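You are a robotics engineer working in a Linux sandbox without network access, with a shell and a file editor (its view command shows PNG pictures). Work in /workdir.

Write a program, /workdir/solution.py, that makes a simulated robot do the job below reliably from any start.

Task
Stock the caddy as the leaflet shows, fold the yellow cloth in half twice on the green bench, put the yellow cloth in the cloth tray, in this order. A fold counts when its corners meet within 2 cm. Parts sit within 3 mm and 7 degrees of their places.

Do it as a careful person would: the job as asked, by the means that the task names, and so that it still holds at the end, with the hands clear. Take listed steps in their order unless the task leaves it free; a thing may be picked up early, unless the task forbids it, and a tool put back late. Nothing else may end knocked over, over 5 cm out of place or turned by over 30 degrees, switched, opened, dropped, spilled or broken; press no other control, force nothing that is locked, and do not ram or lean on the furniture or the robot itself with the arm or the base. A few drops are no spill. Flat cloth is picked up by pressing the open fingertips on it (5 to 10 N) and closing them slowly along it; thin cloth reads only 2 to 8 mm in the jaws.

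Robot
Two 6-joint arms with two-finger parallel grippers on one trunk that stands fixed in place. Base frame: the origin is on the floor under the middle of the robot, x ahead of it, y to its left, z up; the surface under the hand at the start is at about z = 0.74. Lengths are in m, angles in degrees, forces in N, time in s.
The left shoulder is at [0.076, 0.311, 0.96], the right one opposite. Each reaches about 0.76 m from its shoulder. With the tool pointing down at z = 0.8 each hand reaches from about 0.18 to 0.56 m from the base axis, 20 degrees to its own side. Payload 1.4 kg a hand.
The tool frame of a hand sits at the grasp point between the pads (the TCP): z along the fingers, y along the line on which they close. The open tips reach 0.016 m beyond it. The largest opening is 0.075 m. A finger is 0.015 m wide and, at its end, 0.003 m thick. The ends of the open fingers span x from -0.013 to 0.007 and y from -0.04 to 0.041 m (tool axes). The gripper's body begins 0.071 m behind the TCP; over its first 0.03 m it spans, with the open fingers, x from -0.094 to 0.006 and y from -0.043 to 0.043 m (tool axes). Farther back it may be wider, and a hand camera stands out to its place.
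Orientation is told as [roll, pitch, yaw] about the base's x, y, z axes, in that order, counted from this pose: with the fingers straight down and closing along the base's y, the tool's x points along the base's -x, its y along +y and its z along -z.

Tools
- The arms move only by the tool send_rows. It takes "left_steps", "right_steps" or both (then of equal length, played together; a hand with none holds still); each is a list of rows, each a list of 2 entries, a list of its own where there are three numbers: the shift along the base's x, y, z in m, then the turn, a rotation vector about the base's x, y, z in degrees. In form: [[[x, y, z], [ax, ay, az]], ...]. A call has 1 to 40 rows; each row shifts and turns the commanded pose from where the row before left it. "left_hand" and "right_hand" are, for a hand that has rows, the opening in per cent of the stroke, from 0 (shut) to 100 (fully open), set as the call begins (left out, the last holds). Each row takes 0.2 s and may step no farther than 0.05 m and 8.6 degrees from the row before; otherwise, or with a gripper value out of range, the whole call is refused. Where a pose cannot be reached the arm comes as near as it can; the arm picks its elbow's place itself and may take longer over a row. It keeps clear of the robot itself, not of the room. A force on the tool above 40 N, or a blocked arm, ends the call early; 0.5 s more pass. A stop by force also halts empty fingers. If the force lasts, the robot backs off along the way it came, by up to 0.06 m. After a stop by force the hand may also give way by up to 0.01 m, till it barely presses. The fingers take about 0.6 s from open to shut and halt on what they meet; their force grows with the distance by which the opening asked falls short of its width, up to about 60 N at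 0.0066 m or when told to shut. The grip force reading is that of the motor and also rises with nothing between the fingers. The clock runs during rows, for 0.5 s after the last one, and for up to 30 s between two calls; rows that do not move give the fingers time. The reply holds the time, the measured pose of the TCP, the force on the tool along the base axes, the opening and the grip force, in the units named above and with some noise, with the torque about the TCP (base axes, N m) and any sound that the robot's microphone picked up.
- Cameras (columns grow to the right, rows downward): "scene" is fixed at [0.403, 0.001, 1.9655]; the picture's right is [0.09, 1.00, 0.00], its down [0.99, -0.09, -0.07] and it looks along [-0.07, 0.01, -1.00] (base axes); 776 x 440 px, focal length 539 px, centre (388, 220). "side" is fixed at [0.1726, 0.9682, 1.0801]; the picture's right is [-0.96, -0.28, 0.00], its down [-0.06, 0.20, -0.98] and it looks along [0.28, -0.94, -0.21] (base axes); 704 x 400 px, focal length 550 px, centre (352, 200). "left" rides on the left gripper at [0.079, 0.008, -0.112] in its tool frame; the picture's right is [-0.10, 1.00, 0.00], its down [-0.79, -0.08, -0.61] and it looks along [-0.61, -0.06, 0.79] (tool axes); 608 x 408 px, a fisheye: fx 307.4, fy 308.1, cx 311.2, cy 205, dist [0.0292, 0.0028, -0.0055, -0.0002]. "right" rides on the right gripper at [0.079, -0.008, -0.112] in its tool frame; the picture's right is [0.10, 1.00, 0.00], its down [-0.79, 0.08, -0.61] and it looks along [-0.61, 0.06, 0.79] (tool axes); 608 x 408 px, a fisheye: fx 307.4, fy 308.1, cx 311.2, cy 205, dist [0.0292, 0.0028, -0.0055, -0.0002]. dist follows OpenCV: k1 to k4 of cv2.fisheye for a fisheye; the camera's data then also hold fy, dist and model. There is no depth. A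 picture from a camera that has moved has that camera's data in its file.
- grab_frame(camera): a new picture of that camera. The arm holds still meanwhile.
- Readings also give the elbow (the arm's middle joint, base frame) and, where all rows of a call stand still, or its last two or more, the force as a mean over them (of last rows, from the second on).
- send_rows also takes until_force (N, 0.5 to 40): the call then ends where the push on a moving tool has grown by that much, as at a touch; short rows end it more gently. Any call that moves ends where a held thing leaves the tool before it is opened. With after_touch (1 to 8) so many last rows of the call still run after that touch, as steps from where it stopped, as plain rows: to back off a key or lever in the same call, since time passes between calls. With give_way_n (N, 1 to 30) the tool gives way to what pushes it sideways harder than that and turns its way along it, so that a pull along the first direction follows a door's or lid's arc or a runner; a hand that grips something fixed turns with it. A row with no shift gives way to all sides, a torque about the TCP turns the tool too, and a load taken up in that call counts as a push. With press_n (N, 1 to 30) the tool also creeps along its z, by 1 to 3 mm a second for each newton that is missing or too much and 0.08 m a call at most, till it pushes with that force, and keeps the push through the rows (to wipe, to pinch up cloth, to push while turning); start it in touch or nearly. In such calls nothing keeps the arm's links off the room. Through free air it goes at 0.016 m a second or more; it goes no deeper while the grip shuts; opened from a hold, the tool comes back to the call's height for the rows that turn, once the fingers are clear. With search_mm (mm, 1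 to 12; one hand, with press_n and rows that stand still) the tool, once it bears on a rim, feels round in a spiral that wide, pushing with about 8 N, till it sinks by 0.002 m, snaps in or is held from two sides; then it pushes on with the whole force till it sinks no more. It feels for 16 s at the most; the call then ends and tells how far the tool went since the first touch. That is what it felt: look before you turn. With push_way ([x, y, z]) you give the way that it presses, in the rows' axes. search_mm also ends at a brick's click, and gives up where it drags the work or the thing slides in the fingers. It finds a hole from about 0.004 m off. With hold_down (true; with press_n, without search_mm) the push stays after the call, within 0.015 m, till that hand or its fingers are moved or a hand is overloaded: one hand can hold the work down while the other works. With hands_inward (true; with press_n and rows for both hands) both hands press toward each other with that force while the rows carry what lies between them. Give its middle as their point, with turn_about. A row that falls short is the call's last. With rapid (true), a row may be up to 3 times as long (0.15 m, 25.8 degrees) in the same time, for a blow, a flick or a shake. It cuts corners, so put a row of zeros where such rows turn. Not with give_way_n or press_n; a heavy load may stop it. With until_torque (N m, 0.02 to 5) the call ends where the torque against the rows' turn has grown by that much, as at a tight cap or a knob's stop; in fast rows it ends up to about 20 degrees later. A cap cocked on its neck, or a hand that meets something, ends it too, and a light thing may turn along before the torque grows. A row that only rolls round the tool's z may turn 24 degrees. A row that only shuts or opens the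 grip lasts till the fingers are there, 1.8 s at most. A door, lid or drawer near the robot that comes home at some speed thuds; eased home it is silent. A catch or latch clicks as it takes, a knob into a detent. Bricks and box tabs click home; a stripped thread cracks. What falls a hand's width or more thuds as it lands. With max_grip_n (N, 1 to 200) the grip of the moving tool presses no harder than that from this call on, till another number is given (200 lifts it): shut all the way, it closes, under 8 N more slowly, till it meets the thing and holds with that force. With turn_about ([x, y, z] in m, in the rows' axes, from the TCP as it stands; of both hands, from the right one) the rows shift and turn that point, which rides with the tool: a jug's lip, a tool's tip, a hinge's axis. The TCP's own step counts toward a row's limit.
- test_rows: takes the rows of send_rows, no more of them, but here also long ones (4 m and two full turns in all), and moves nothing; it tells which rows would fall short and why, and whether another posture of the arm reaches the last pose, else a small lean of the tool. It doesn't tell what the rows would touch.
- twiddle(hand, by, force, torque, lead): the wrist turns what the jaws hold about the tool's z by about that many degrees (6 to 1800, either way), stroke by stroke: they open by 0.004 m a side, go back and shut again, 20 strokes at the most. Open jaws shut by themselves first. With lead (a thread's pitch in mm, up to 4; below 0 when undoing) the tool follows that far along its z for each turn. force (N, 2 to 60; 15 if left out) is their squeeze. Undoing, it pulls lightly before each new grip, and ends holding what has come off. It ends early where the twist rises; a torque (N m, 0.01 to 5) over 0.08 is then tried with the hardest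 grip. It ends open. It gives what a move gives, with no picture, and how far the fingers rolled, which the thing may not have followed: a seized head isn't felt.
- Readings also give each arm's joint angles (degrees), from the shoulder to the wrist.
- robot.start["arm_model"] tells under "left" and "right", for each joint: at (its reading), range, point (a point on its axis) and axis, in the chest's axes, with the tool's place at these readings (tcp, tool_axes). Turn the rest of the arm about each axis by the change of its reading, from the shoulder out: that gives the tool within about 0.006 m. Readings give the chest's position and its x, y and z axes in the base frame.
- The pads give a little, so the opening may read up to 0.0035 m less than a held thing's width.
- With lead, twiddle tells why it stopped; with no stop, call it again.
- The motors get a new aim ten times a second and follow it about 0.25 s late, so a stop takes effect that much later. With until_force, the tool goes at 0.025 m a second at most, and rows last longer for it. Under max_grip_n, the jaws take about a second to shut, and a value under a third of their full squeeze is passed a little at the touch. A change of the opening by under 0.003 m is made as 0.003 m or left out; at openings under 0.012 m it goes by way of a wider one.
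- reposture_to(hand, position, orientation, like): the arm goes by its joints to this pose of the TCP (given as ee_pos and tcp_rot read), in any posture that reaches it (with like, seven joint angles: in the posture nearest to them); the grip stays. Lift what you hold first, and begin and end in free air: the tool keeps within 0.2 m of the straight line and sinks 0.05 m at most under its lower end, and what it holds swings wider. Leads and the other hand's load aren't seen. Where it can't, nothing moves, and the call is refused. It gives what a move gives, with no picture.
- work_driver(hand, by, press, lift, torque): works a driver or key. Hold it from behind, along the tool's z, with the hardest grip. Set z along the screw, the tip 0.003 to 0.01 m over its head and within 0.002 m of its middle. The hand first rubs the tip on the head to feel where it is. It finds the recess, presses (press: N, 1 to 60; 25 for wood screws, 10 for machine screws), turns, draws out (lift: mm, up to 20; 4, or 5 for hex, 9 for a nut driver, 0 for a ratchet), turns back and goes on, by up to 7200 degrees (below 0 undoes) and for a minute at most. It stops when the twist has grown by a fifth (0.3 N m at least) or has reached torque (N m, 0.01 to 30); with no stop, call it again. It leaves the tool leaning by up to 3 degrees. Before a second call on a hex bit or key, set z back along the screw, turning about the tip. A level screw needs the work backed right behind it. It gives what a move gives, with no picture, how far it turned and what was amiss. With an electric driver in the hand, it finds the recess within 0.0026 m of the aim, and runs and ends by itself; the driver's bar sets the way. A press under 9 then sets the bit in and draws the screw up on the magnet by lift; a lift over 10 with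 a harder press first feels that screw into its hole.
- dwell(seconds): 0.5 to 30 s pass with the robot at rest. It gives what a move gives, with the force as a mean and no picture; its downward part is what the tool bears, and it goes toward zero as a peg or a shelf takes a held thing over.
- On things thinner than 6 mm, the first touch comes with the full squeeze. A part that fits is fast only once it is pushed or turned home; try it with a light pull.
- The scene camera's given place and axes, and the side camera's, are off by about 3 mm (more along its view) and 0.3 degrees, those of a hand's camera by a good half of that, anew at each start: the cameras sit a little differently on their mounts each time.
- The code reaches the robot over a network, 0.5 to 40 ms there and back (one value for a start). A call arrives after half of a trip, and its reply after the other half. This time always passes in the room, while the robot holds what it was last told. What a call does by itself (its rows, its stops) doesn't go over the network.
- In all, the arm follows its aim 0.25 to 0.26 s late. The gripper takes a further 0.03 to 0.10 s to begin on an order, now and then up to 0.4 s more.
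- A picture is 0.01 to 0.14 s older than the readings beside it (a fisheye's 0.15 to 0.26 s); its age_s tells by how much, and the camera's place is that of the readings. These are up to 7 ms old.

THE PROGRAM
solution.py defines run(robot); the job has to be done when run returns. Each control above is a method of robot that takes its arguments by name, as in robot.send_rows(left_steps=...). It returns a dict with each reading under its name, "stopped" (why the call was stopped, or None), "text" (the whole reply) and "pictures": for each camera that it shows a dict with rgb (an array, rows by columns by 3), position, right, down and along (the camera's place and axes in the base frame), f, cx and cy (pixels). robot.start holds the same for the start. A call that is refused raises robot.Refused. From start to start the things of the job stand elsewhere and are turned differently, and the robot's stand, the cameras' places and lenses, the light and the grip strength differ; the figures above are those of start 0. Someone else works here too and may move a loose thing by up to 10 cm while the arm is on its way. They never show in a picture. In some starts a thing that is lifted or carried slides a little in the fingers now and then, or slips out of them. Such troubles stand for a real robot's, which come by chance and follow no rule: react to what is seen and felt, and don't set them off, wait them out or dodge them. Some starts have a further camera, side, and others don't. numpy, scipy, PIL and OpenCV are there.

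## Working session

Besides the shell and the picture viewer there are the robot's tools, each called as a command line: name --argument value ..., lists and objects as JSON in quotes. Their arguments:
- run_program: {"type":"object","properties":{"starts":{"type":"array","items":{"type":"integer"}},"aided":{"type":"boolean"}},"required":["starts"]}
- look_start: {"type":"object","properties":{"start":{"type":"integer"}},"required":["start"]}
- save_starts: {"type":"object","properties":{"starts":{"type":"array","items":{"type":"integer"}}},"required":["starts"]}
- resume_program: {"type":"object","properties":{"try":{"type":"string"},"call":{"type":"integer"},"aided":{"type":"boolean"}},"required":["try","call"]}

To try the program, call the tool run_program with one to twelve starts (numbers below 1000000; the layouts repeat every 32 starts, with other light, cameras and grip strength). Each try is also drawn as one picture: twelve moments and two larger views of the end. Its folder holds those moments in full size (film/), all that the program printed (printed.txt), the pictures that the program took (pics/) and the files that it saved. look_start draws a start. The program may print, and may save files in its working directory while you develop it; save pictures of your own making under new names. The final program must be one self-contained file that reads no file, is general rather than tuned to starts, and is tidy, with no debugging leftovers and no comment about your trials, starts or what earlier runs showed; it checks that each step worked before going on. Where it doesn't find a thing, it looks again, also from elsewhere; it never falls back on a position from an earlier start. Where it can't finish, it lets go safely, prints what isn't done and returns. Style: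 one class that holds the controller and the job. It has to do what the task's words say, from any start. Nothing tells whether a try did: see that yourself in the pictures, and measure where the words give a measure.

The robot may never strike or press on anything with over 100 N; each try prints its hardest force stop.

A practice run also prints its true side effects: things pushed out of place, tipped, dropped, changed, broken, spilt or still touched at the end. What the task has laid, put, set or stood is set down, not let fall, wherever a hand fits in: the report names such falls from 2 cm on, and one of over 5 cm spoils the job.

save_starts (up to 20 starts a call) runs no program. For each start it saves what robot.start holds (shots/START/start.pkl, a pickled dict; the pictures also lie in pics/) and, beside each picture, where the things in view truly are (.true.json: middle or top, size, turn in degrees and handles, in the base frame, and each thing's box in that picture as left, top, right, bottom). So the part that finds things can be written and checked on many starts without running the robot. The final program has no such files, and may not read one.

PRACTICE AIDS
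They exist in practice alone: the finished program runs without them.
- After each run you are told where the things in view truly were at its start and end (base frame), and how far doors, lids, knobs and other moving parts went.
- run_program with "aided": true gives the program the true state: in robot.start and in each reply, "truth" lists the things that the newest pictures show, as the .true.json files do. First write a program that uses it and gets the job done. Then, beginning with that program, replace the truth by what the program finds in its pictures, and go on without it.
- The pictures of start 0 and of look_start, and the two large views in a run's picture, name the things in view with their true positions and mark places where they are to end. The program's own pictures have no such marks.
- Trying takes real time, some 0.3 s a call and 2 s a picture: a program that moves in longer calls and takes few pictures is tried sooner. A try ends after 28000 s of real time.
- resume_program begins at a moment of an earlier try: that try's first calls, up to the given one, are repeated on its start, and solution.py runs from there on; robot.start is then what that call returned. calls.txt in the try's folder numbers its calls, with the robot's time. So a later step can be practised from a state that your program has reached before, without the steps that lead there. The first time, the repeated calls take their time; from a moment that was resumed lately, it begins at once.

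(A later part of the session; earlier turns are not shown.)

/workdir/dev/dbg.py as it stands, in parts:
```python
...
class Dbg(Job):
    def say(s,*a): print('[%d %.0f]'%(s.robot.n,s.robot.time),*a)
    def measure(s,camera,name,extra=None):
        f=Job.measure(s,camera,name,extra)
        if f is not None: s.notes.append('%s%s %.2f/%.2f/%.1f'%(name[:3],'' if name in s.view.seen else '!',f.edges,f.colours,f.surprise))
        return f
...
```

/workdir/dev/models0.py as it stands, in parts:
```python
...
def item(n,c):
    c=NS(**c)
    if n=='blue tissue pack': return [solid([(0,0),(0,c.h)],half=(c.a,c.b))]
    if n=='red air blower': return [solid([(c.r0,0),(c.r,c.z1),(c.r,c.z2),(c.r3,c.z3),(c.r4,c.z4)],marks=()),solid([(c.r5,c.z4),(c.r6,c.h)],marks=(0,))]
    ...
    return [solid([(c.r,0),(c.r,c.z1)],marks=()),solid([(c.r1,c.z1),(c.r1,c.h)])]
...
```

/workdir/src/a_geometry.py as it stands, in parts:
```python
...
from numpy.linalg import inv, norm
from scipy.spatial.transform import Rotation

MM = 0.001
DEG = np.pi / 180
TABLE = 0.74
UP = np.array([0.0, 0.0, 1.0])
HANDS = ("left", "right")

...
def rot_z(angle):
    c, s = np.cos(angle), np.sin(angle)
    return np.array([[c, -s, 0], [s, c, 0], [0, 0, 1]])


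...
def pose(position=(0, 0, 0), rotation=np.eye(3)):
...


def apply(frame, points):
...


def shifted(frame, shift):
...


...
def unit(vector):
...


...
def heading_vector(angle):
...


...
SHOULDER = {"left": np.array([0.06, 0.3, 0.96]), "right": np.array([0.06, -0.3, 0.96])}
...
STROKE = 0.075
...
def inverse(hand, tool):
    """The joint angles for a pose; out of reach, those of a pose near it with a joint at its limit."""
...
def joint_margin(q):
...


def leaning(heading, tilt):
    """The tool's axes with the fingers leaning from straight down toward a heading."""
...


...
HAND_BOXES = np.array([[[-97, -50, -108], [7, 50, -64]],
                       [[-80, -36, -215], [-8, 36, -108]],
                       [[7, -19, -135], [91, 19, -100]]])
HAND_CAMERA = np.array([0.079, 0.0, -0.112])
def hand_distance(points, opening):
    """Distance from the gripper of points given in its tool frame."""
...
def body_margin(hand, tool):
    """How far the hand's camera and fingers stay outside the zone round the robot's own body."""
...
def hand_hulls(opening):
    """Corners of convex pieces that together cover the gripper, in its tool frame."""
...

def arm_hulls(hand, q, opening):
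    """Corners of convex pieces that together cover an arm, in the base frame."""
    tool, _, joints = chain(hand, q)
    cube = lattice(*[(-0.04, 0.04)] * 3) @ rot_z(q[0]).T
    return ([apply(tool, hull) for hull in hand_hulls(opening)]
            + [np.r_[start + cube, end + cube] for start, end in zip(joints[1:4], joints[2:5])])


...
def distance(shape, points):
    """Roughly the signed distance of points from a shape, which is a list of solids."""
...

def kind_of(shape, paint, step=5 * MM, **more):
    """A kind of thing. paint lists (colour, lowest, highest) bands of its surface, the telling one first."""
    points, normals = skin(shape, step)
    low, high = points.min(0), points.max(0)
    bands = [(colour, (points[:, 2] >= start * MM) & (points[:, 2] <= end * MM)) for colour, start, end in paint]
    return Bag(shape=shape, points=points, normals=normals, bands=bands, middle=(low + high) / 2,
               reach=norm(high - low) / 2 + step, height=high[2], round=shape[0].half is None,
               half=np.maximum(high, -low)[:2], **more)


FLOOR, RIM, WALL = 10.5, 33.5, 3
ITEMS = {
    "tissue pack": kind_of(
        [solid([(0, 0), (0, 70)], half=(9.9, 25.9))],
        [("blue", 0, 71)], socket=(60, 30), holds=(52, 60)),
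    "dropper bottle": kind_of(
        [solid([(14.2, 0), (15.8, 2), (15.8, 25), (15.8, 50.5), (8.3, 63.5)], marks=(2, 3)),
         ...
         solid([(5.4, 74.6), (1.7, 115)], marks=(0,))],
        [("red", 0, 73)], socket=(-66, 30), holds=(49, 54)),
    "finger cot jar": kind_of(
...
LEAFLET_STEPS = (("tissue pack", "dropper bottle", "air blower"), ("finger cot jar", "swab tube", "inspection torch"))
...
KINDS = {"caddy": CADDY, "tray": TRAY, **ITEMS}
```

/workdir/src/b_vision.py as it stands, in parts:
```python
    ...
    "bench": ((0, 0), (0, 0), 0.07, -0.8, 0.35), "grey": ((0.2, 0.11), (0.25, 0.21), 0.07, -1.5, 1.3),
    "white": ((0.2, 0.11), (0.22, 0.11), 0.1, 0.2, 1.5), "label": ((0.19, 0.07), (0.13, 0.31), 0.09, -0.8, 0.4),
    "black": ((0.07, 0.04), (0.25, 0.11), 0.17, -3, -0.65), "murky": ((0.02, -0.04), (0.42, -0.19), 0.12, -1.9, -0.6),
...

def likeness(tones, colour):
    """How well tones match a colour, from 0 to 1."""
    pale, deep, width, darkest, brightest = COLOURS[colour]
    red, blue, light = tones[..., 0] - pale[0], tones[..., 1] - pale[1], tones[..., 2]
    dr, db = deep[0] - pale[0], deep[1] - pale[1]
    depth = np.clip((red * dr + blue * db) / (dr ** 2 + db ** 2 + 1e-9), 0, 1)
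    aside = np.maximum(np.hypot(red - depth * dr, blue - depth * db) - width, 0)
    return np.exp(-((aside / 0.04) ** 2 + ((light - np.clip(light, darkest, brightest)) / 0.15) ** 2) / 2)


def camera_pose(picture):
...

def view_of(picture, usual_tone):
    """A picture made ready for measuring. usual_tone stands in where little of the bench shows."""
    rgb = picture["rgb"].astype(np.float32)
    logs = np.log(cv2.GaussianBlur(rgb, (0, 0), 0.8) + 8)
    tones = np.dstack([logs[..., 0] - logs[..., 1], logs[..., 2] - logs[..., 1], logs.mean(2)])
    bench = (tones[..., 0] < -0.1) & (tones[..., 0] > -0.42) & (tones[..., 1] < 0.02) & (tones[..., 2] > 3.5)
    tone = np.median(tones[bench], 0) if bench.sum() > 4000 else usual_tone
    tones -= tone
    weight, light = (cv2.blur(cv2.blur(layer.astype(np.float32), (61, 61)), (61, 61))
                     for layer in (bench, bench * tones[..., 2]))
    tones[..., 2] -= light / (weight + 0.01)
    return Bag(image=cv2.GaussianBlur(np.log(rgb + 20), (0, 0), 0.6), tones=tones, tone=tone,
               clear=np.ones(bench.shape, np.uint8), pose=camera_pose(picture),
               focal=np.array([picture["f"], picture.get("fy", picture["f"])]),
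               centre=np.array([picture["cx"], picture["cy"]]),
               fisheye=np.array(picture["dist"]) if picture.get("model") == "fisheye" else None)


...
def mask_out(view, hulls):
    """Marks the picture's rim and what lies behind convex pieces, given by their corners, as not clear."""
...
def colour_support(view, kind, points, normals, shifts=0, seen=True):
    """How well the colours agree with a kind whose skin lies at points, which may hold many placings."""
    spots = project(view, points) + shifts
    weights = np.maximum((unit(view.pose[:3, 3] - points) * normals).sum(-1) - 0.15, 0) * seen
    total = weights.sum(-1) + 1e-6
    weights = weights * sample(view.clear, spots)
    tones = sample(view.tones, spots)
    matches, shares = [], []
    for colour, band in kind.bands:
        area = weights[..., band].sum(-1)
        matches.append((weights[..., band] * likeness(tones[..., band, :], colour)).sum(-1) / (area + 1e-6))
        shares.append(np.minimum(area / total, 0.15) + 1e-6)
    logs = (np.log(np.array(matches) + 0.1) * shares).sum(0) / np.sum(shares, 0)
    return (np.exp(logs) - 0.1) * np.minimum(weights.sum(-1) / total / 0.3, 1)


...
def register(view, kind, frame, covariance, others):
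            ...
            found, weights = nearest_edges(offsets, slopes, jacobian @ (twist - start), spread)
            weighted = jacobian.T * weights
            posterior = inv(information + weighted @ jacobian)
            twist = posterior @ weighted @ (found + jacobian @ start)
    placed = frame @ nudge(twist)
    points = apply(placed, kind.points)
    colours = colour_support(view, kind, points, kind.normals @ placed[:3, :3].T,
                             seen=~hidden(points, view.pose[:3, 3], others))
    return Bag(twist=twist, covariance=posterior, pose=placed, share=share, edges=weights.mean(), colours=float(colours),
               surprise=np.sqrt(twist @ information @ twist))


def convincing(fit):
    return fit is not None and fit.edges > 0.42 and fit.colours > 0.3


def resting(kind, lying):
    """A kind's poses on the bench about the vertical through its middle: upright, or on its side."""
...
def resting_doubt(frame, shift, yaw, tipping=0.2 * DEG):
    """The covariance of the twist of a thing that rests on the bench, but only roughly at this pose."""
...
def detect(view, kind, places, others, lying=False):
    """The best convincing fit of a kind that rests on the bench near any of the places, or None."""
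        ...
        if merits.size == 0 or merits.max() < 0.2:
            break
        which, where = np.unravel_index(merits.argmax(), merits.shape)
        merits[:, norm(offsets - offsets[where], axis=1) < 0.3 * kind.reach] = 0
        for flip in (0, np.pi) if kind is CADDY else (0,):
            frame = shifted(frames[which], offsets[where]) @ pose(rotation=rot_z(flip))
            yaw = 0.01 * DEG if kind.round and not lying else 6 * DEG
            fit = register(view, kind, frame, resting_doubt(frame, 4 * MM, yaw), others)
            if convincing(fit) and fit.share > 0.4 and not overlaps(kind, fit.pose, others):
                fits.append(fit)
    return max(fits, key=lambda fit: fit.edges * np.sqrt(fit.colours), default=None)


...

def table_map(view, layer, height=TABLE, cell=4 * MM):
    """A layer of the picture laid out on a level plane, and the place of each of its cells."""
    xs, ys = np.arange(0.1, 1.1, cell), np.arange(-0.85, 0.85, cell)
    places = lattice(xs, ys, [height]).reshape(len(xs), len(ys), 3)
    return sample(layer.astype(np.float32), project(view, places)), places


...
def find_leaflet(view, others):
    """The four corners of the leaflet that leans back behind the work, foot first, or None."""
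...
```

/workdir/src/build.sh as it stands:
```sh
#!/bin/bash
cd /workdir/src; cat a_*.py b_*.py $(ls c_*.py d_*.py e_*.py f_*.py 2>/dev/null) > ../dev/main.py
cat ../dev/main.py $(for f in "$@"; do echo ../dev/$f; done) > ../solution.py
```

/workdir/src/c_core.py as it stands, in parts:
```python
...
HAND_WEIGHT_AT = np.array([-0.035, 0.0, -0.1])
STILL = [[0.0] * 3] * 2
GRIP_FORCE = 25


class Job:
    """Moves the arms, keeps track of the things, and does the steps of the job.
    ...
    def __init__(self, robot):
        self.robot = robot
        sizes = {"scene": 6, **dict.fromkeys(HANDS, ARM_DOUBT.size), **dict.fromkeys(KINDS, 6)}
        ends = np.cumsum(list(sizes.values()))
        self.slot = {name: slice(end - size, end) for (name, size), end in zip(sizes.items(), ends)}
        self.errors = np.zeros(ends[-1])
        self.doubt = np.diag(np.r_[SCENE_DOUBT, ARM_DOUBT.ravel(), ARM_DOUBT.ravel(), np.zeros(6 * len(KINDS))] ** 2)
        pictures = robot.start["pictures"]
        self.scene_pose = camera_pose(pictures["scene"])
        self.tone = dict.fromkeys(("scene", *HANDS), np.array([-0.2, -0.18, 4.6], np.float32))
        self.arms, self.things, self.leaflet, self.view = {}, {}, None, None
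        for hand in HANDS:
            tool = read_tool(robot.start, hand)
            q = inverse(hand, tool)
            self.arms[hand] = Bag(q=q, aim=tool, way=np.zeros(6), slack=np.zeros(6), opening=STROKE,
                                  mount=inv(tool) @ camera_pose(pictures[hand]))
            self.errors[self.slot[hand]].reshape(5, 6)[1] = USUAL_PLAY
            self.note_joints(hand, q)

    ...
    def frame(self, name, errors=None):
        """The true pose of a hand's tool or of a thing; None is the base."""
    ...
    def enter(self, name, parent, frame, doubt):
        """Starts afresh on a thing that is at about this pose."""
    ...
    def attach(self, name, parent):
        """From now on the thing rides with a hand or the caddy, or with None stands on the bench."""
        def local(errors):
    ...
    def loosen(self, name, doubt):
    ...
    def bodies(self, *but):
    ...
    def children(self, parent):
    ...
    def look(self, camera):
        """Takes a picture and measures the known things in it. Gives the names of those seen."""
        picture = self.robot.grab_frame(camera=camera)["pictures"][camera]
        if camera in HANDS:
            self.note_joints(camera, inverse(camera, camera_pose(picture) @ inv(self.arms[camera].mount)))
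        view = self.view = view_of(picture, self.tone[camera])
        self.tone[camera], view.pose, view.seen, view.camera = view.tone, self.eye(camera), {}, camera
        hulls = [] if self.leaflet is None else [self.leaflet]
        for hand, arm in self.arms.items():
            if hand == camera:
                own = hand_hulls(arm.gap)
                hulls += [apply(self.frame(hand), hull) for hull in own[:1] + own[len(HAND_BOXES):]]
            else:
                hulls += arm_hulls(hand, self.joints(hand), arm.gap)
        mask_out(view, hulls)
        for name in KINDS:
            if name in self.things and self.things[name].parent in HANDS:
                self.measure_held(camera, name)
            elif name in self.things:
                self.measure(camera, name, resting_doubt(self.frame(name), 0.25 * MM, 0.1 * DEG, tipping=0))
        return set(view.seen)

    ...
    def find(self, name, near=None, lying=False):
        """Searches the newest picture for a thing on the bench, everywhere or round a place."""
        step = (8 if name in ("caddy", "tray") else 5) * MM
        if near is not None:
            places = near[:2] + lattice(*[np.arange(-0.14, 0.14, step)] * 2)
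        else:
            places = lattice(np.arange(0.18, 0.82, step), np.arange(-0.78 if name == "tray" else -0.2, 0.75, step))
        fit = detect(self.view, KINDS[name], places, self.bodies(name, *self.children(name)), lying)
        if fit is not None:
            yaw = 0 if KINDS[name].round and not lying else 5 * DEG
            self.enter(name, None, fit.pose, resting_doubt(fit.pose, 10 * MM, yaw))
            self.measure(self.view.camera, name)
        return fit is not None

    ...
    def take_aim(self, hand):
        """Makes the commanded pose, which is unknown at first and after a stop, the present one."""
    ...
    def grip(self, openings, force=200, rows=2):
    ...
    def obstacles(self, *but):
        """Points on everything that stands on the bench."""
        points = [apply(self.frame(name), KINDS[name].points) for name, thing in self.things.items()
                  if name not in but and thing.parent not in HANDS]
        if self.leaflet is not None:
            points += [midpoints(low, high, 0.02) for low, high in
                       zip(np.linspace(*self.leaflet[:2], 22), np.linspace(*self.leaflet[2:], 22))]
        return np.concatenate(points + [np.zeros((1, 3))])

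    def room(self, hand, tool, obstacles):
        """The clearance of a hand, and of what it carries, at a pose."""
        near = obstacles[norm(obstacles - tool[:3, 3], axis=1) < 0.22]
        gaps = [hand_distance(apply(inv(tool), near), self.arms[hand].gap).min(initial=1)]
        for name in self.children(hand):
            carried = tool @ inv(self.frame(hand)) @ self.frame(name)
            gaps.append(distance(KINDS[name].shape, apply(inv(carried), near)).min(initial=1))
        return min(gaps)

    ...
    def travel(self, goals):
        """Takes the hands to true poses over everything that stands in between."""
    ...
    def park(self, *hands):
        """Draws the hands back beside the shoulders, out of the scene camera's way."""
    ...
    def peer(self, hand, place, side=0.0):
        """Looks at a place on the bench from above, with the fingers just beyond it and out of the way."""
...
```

View /workdir/v/a.png

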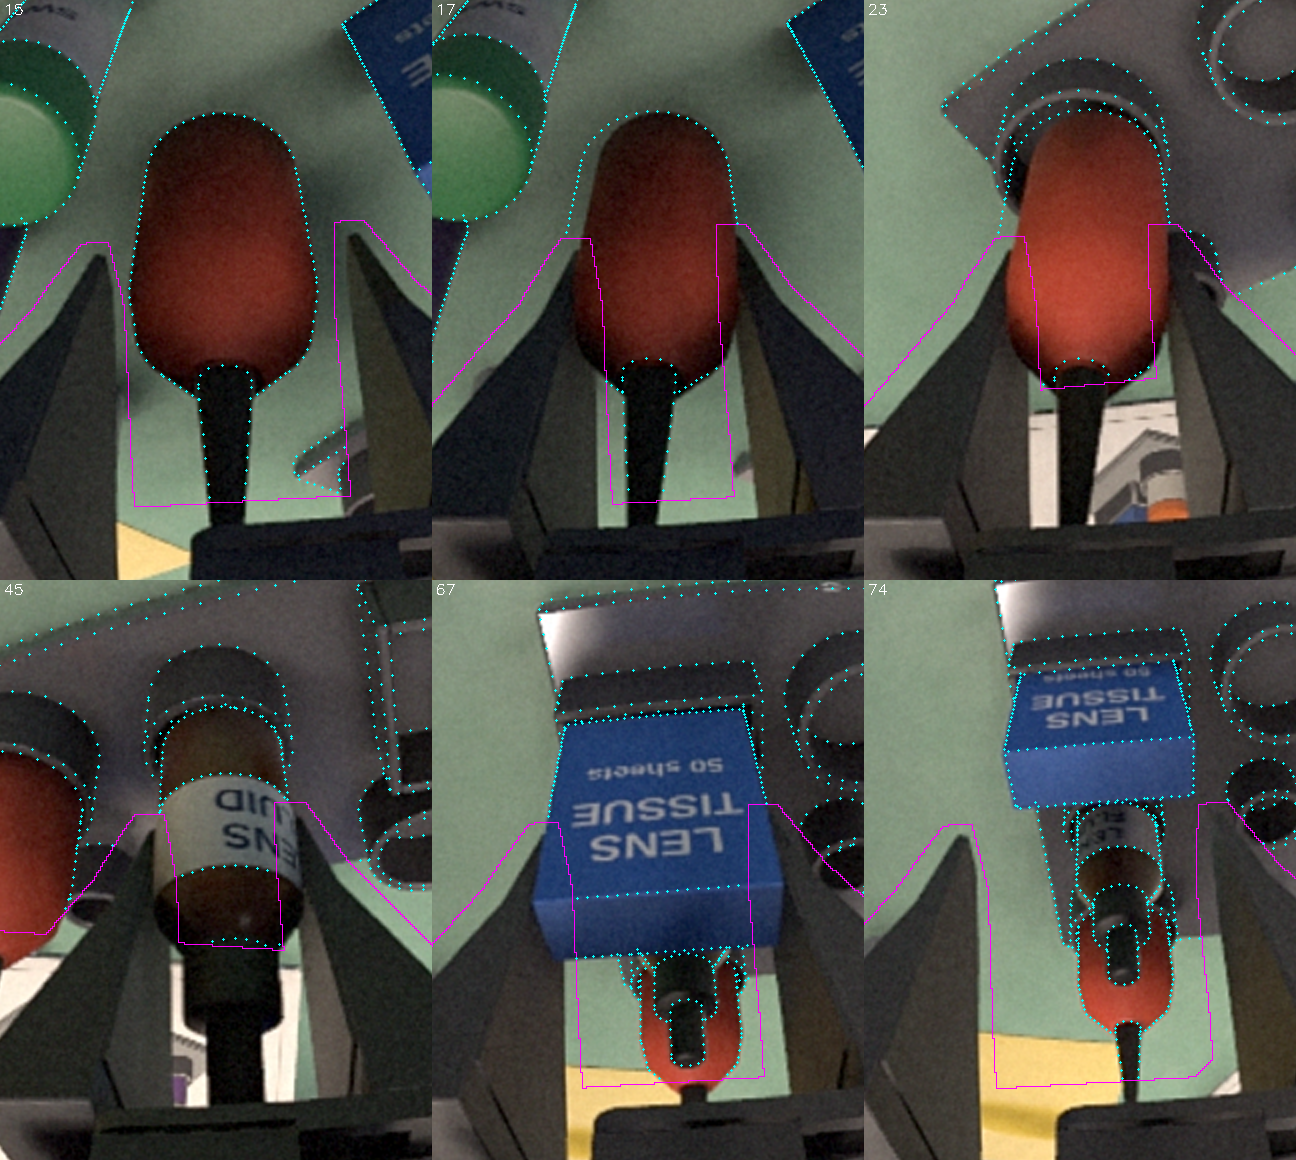

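```bash
cd /workdir/src; python - <<'E'
p='b_vision.py';s=open(p).read()
s=s.replace('"white": ((0.2, 0.11), (0.22, 0.11), 0.1, 0.2, 1.5)','"white": ((0.2, 0.11), (0.23, 0.2), 0.1, 0.2, 1.5)')
s=s.replace('''def likeness(tones, colour):
    """How well tones match a colour, from 0 to 1."""''','''def likeness(tones, colour, shade=0.0):
    """How well tones match a colour, from 0 to 1. shade is how much darker it may be than in the open."""''')
s=s.replace("np.clip(light, darkest, brightest)","np.clip(light, darkest - shade, brightest)")
s=s.replace('''               clear=np.ones(bench.shape, np.uint8), pose=camera_pose(picture),
''','''               clear=np.ones(bench.shape, np.uint8), pose=camera_pose(picture), shade=0.0,
''')
s=s.replace("likeness(tones[..., band, :], colour))","likeness(tones[..., band, :], colour, view.shade))")
s=s.replace('''def convincing(fit):
    return fit is not None and fit.edges > 0.42 and fit.colours > 0.3
''','''def convincing(fit, least=0.33):
    return fit is not None and fit.edges > 0.42 and fit.quality > least
''')
s=s.replace('''    return Bag(twist=twist, covariance=posterior, pose=placed, share=share, edges=weights.mean(), colours=float(colours),
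               surprise=np.sqrt(twist @ information @ twist))''','''    return Bag(twist=twist, covariance=posterior, pose=placed, share=share, edges=weights.mean(),
               quality=weights.mean() * np.sqrt(max(colours, 0)), surprise=np.sqrt(twist @ information @ twist))''')
s=s.replace("if convincing(fit) and fit.share > 0.4","if convincing(fit, 0.47) and fit.share > 0.4")
s=s.replace("key=lambda fit: fit.edges * np.sqrt(fit.colours)","key=lambda fit: fit.quality")
open(p,'w').write(s)

p='c_core.py';s=open(p).read()
s=s.replace('''        hulls = [] if self.leaflet is None else [self.leaflet]
        for hand, arm in self.arms.items():
            if hand == camera:
''','''        hulls = [self.leaflet] if camera == "scene" and self.leaflet is not None else []
        for hand, arm in self.arms.items():
            if hand == camera:
                view.shade = 0.8
''')
s=s.replace('''        fit = detect(self.view, KINDS[name], places,''','''        if self.leaflet is not None:
            places = places[np.cross(self.leaflet[1, :2] - self.leaflet[0, :2], places - self.leaflet[0, :2]) < -0.01]
        fit = detect(self.view, KINDS[name], places,''')
s=s.replace('''        gaps = [hand_distance(apply(inv(tool), near), self.arms[hand].gap).min(initial=1)]
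''','''        gaps = [hand_distance(apply(inv(tool), near), self.arms[hand].gap).min(initial=1),
                apply(tool, HAND_CORNERS)[:, 2].min() - TABLE]
''')
s=s.replace('''            gaps.append(distance(KINDS[name].shape, apply(inv(carried), near)).min(initial=1))
''','''            gaps += [distance(KINDS[name].shape, apply(inv(carried), near)).min(initial=1),
                     apply(carried, KINDS[name].points)[:, 2].min() - TABLE]
''')
s=s.replace("GRIP_FORCE = 25\n","")
s=s.replace("self.arms, self.things, self.leaflet, self.view = {}, {}, None, None","self.arms, self.things, self.leaflet, self.view, self.bare = {}, {}, None, None, None")
open(p,'w').write(s)

p='a_geometry.py';s=open(p).read()
s=s.replace('''def arm_hulls(''','''HAND_CORNERS = np.concatenate(hand_hulls(0.05))


def arm_hulls(''')
s=s.replace('def kind_of(shape, paint, step=5 * MM, **more):','def kind_of(shape, paint, step=5 * MM, squeeze=25, **more):')
s=s.replace("half=np.maximum(high, -low)[:2], **more)","half=np.maximum(high, -low)[:2], squeeze=squeeze, **more)")
s=s.replace('[("red", 0, 73)], socket','[("red", 0, 73)], squeeze=10, socket')
open(p,'w').write(s)

p='../dev/dbg.py';s=open(p).read()
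s=s.replace("f.edges,f.colours,f.surprise","f.edges,f.quality,f.surprise");open(p,'w').write(s)
p='../dev/t_det.py';s=open(p).read()
s=s.replace("f.edges,f.colours","f.edges,f.quality");open(p,'w').write(s)
E
python -c "
import numpy as np;print(np.__version__)"
cat > d_caddy.py <<'E'

    # ---- finding the things

    def look_from_above(self):
        """Parks the arms and brings all that the scene camera shows up to date."""
        self.park(*HANDS)
        seen = self.look("scene")
        for name in KINDS:
            if name in self.things and name not in seen and self.things[name].parent is None:
                self.find(name, self.frame(name)[:3, 3]) or self.find(name)
            elif name not in self.things:
                self.find(name)
            if name == "tray" and self.leaflet is None:
                self.leaflet = find_leaflet(self.view, self.bodies())
                mask_out(self.view, [] if self.leaflet is None else [self.leaflet])
        bench, places = table_map(self.view, likeness(self.view.tones, "bench") * self.view.clear)
        bench = cv2.medianBlur((bench > 0.3).astype(np.uint8), 3)
        self.bare = np.dstack([places[..., :2], cv2.distanceTransform(bench, cv2.DIST_L2, 5) * CELL])[::5, ::5].reshape(-1, 3)

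    def search_for(self, name):
        """Finds a thing that is not where it was: from above, then with a hand from several sides."""
        hand = "right" if name == "tray" else "left"
        last = self.frame(name)[:3, 3] if name in self.things else None
        if name in ITEMS:
            self.things.pop(name, None)
        if not self.children(hand):
            self.look_from_above()
            if name in self.view.seen or name in ITEMS and self.find(name, lying=True):
                return
        places = [] if last is None else [(last, 0.0), (last, 0.35), (last, -0.35)]
        places += [(SHOULDER[hand] + reach * heading_vector(angle * DEG), 0.0)
                   for reach in (0.3, 0.5) for angle in (30, 0, -30)]
        for place, side in places:
            if name in self.peer(hand, place, side) or self.find(name) or name in ITEMS and self.find(name, lying=True):
                return
        raise RuntimeError(f"the {name} is nowhere to be seen")

    def confirm(self, hand, name):
        """Looks with a hand. True if the thing is where it was thought, False if it had to be found anew."""
        if name in self.look(hand):
            return True
        if not self.find(name, self.frame(name)[:3, 3], lying=not self.upright(name)):
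            self.search_for(name)
        return False

    def upright(self, name):
        return self.frame(name)[2, 2] > 0.9

    # ---- choosing how to hold an item

    def socket(self, name):
        return self.frame("caddy") @ pose(np.r_[ITEMS[name].socket, FLOOR] * MM)

    @staticmethod
    def width(name, grasp):
        """An item's width between the fingers, which grasp it at this pose in its own frame."""
        kind = ITEMS[name]
        return 2 * (kind.half.max() if kind.round else abs(grasp[:2, 1]) @ kind.half)

    @staticmethod
    def strain(tool, opening, obstacles):
        """How awkward a pose of the left hand is; infinite if it is out of reach or too tight."""
        heights = apply(tool, HAND_CORNERS)[:, 2] - TABLE
        if heights.min() < 2 * MM or body_margin("left", tool) < 0:
            return np.inf
        q = inverse("left", tool)
        margin = min(joint_margin(q), joint_margin(inverse("left", shifted(tool, 0.04 * UP))))
        if margin < 4 * DEG:
            return np.inf
        near = obstacles[norm(obstacles - tool[:3, 3], axis=1) < 0.2]
        room = min(hand_distance(apply(inv(tool), near), opening).min(initial=1), heights[:8 * len(HAND_BOXES)].min())
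        if room < 3 * MM:
            return np.inf
        sight = np.linspace(apply(tool, HAND_CAMERA), tool[:3, 3] - 0.03 * UP, 12)[:-2]
        blocked = norm(near[:, None] - sight, axis=2).min(initial=1) < 12 * MM
        return (10 * MM / room) ** 2 + (8 * DEG / margin) ** 2 + blocked + norm(q[4:]) ** 2 / 2

    def best_placing(self, name, seat, grasp, obstacles):
        """The least strain with which a grasp sets an item on a seat, and the item's turn about its axis for that."""
        spins = [pose(rotation=rot_z(angle * DEG)) for angle in range(0, 360, 10 if ITEMS[name].round else 180)]
        strains = [self.strain(seat @ spin @ grasp, self.width(name, grasp) + 8 * MM, obstacles) for spin in spins]
        return min(strains), spins[np.argmin(strains)]

    @staticmethod
    def grasps(name, upright):
        """Groups of grasps in an item's frame, which hold it alike but for its symmetry, each with its strain."""
        kind = ITEMS[name]
        for hold, (tilt, back) in itertools.product(kind.holds, UPRIGHT_GRASPS if upright else LYING_GRASPS):
            for headings in [np.arange(0, 360, 10)] if kind.round else [(0, 180), (90, 270)]:
                group = [pose((hold * UP - back * np.sign(tilt) * heading_vector(heading * DEG)) * MM,
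                              leaning(heading * DEG, tilt * DEG)) for heading in headings]
                if hand_distance(apply(inv(group[0]), kind.points), STROKE).min() > 2 * MM:
                    yield group, ((tilt - 12) / 35) ** 2 if upright else (back / 8) ** 2

    def plan(self, name, start, seat):
        """The least strain with which an item goes from start to seat in one grasp, and that grasp."""
        obstacles = self.obstacles(name)
        best = Bag(strain=np.inf, grasp=None, seat=seat)
        for group, strain in self.grasps(name, min(start[2, 2], seat[2, 2]) > 0.9):
            if strain < best.strain:
                strain += self.best_placing(name, seat, group[0], obstacles)[0]
            if strain < best.strain:
                opening = self.width(name, group[0]) + 16 * MM
                strains = [strain + self.strain(start @ grasp, opening, obstacles) for grasp in group]
                if min(strains) < best.strain:
                    best.strain, best.grasp = min(strains), group[np.argmin(strains)]
        return best

    def free_spots(self, name):
        """A few places on the bench, apart from each other, where the left hand has room to set an item down."""
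        places, room = self.bare[:, :2], np.minimum(self.bare[:, 2] + 0.025, 0.1)
        room = np.minimum(room, cKDTree(self.obstacles(name)[:, :2]).query(places)[0])
        reach = norm(places - SHOULDER["left"][:2], axis=1)
        merit = np.where((room > 0.055) & (places[:, 0] > 0.25) & (reach < 0.5), room - 0.3 * abs(reach - 0.36), -1)
        spots = []
        while len(spots) < 3 and merit.max() > -1:
            spots.append(np.r_[places[merit.argmax()], 0])
            merit[norm(places - spots[-1][:2], axis=1) < 0.1] = -1
        return spots

    def stopovers(self, name, lying=False):
        """Poses on the bench, each with the strain that it takes to get the item from there into its socket."""
        options = []
        for spot in self.free_spots(name):
            standing = [shifted(frame, spot) for frame in resting(ITEMS[name], False)[::4]]
            standing = [(seat, self.plan(name, seat, self.socket(name)).strain) for seat in standing]
            if lying:
                seat, strain = min(standing, key=lambda option: option[1])
                laid = [shifted(frame, spot) for frame in resting(ITEMS[name], True)[::3]]
                standing = [(frame, strain + self.plan(name, frame, seat).strain) for frame in laid]
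            options += [option for option in standing if option[1] < np.inf]
        return options

    def route(self, name):
        """The next move of an item: into its socket if that is easy, else to a stopover on the bench."""
        start = self.frame(name)
        direct = self.plan(name, start, self.socket(name))
        moves = [(direct.strain, Bag(grasp=direct.grasp, seat=None))] if self.upright(name) else []
        for lying in (False,) if self.upright(name) else (False, True):
            if min((strain for strain, _ in moves), default=np.inf) > (8 if self.upright(name) else 30):
                for seat, onward in self.stopovers(name, lying):
                    move = self.plan(name, start, seat)
                    moves.append((move.strain + onward + 4, move))
        strain, move = min(moves, key=lambda option: option[0], default=(np.inf, None))
        if strain == np.inf:
            raise RuntimeError(f"there is no way to take hold of the {name}")
        return move

    # ---- stocking the caddy

    def held(self, name):
        """The left tool's pose in the frame of an item."""
        return inv(self.frame(name)) @ self.frame("left")

    def pick(self, name, grasp):
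        """Takes an item off the bench. False if it has moved meanwhile, so that the grasp must be chosen anew."""
        def goal(height):
            return shifted(self.frame(name) @ grasp, height * UP)

        width, planned = self.width(name, grasp), goal(0)
        self.grip({"left": width + 16 * MM})
        self.travel({"left": goal(0.075)})
        for height in (0.04, 0.0):
            if not self.confirm("left", name) or norm(goal(0)[:3, 3] - planned[:3, 3]) > 0.012:
                return False
            self.move({"left": goal(height)}, pace=0.015)
        for _ in range(3):
            if name not in self.look("left"):
                raise RuntimeError(f"the {name} is not between the fingers")
            if norm(goal(0)[:3, 3] - self.frame("left")[:3, 3]) < 3.5 * MM:
                break
            self.move({"left": goal(0)})
        self.grip({"left": 0}, force=ITEMS[name].squeeze, rows=5)
        if not 0.7 * width - 2 * MM < self.arms["left"].gap < width + 5 * MM:
            raise RuntimeError(f"the fingers did not close on the {name}")
        self.attach(name, "left")
        closing = self.held(name)[:3, 1]
        self.things[name].local[1, 3] -= apply(inv(self.held(name)), self.held(name)[2, 3] * UP)[1]
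        self.loosen(name, np.diag(np.square([0.5 * MM] * 3 + [1.5 * DEG] * 2 + [2 * DEG * (not ITEMS[name].round)]))
                    + np.outer(*[np.r_[closing * 2 * MM, 0, 0, 0]] * 2))
        self.look("left")
        self.move({"left": shifted(self.frame("left"), 0.03 * UP)}, pace=0.015)
        self.check_hold(name)
        return True

    def check_hold(self, name):
        """Looks with the left hand, makes sure that it still holds the item, and gives the names of the things seen."""
        for _ in range(2):
            seen = self.look("left")
            if name in seen and self.arms["left"].gap > ITEMS[name].half.min():
                return seen
        raise RuntimeError(f"the {name} has slipped")

    def let_go(self, name, parent, seat):
        """Opens the fingers from an item that rests on a seat, and draws them up."""
        self.grip({"left": self.width(name, self.held(name)) + 8 * MM}, rows=3)
        self.enter(name, parent, seat, resting_doubt(seat, (0.7 if parent else 3) * MM, 1 * DEG))
        self.move({"left": shifted(self.frame("left"), 0.06 * UP)}, pace=0.015)
        if name not in self.look("left") and name not in self.look("left"):
            raise RuntimeError(f"the {name} did not stay where it was put")

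    def set_down(self, name, seat=None):
        """Sets the held item on the bench, by default where it is easiest to carry on from."""
        options = [(seat, 0)] if seat is not None else self.stopovers(name) or self.stopovers(name, lying=True)
        placings = [(*self.best_placing(name, seat, self.held(name), self.obstacles()), seat, onward)
                    for seat, onward in options]
        strain, spin, seat, _ = min(placings, key=lambda placing: placing[0] + placing[3], default=[np.inf] * 4)
        if strain == np.inf:
            raise RuntimeError(f"there is no room to set the {name} down")
        self.travel({"left": shifted(seat @ spin, 0.03 * UP) @ self.held(name)})
        for height in (0.008, -0.002):
            self.check_hold(name)
            self.move({"left": shifted(seat @ spin, height * UP) @ self.held(name)}, pace=0.008)
        self.check_hold(name)
        self.let_go(name, None, shifted(seat @ spin, (self.frame(name) - seat)[:3, 3] * (1, 1, 0)))

    def insert(self, name):
        """Puts the held item into its socket, or on the bench if the socket cannot be reached with this hold."""
        def lower(height, pace):
            self.move({"left": shifted(self.socket(name) @ spin, height * UP) @ self.held(name)}, pace=pace)
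            if "caddy" not in self.check_hold(name) and "caddy" not in self.check_hold(name):
                raise RuntimeError("the caddy has been moved")
            return apply(inv(self.socket(name)), self.frame(name)[:3, 3])

        depth = (RIM - FLOOR) * MM
        strain, spin = self.best_placing(name, self.socket(name), self.held(name), self.obstacles())
        if strain == np.inf:
            return self.set_down(name)
        self.travel({"left": shifted(self.socket(name) @ spin, (depth + 0.03) * UP) @ self.held(name)})
        if not self.confirm("left", "caddy"):
            return
        for _ in range(8):
            if norm(lower(depth + 0.005, 0.012)[:2]) < 4 * MM and lower(depth - 0.009, 0.006)[2] < depth - 0.005:
                break
            lower(depth + 0.015, 0.012)
        else:
            raise RuntimeError(f"the {name} does not enter its socket")
        if not any(lower(-push, 0.008)[2] < 2.5 * MM for push in (0.002, 0.005, 0.008)):
            raise RuntimeError(f"the {name} does not reach the bottom of its socket")
        self.let_go(name, "caddy", self.socket(name) @ spin)

    def stocked(self, name):
        return name in self.things and self.things[name].parent == "caddy"

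    def regain(self, name):
        """After a setback: lifts the hand clear, and finds out whether it still holds the item or where that is."""
        holding = self.children("left") and self.arms["left"].gap > ITEMS[name].half.min()
        if not holding:
            self.grip({"left": min(self.arms["left"].gap + 12 * MM, STROKE)})
        self.move({"left": shifted(self.frame("left"), 0.035 * UP)}, pace=0.015)
        if holding:
            return
        self.enter(name, "caddy", self.socket(name), resting_doubt(self.socket(name), 0.7 * MM, 1 * DEG))
        self.peer("left", self.socket(name)[:3, 3])
        if not convincing(self.view.seen.get(name), 0.5):
            self.search_for(name)

    def stock(self, name):
        """Brings an item into its socket from wherever it is."""
        upset = False
        for _ in range(14):
            try:
                if upset:
                    upset = False
                    self.regain(name)
                if name not in self.things:
                    self.search_for(name)
                if self.stocked(name):
                    return True
                if self.children("left"):
                    self.insert(name)
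                    continue
                move = self.route(name)
                if self.pick(name, move.grasp) and move.seat is not None:
                    self.set_down(name, move.seat)
            except RuntimeError as trouble:
                print(f"{name}: {trouble}")
                upset = True
        return self.stocked(name) and not upset

    def stock_caddy(self):
        """Stocks the caddy in the leaflet's steps. Within a step the far sockets come first, which leaves most room."""
        self.look_from_above()
        for name in KINDS:
            if name not in self.things:
                self.search_for(name)
        for side in (0.3, -0.3):
            self.peer("left", self.frame("caddy")[:3, 3], side)
        for step in LEAFLET_STEPS:
            for name in sorted(step, key=lambda name: -norm(self.socket(name)[:2, 3] - SHOULDER["left"][:2])):
                if not self.stock(name):
                    raise RuntimeError(f"the {name} is not in the caddy")
E
python - <<'E'
p='c_core.py';s=open(p).read()
s=s.replace('''STILL = [[0.0] * 3] * 2
''','''STILL = [[0.0] * 3] * 2
# Grasps as (the fingers' tilt against the item's axis in degrees, how far the TCP stays off that axis in mm).
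UPRIGHT_GRASPS = [(tilt, 0) for tilt in (0, 10, 20, 28, 35, 42, 48, 54)]
LYING_GRASPS = [(tilt, back) for back in (2, 6, 10, 14) for tilt in (58, 64, -50, -56, 90, -90)]
''')
s=s.replace('''            places = places[np.cross(self.leaflet[1, :2] - self.leaflet[0, :2], places - self.leaflet[0, :2]) < -0.01]
''','''            behind = unit(self.leaflet[2] - self.leaflet[0])[:2]
            places = places[(places - self.leaflet[0, :2]) @ behind < -0.01]
''')
open(p,'w').write(s)
p='b_vision.py';s=open(p).read()
s=s.replace("def table_map(view, layer, height=TABLE, cell=4 * MM):","def table_map(view, layer, height=TABLE, cell=CELL):")
open(p,'w').write(s)
p='a_geometry.py';s=open(p).read()
s=s.replace("TABLE = 0.74\n","TABLE = 0.74\nCELL = 4 * MM\n")
s=s.replace("from scipy.spatial.transform","from scipy.spatial import cKDTree\nfrom scipy.spatial.transform")
open(p,'w').write(s)
E
cat > ../dev/x2.py <<'E'
def wrapm(name):
    f=getattr(Job,name)
    def g(s,*a,**k):
        t=time.time()
        try: r=f(s,*a,**k)
        except RuntimeError as e: s.say('<<',name,a[:1],'FAILED',e);raise
        if name=='route': s.say('== route',a[0],'tilt %.0f'%(np.arccos(-r.grasp[2,2])/DEG),None if r.seat is None else r.seat[:3,3]*1000,'%.1fs'%(time.time()-t))
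        else: s.say('<<',name,a[:1],r,'gap %.1f'%(1000*s.arms['left'].gap))
        return r
    setattr(Dbg,name,g)
for n in ('route','pick','insert','set_down','regain','search_for','let_go'): wrapm(n)
_ch=Dbg.check_hold
def ch(s,n):
    r=_ch(s,n);e=apply(inv(s.socket(n)),s.frame(n)[:3,3])*1000
    if norm(e)<60: s.say('     at',n,e,'tip %.1f'%(np.arccos(min(1,s.frame(n)[2,2]))/DEG),'F',s.arms['left'].force)
    return r
Dbg.check_hold=ch
def experiment(j):
    for h in HANDS: j.take_aim(h)
    j.stock_caddy()
    j.look_from_above()
    print('STOCKED',[n for n in ITEMS if n in j.view.seen and j.stocked(n)])
E
./build.sh dbg.py x2.py; cd ../dev; python -c "import main"
```

```text
2.3.5
```

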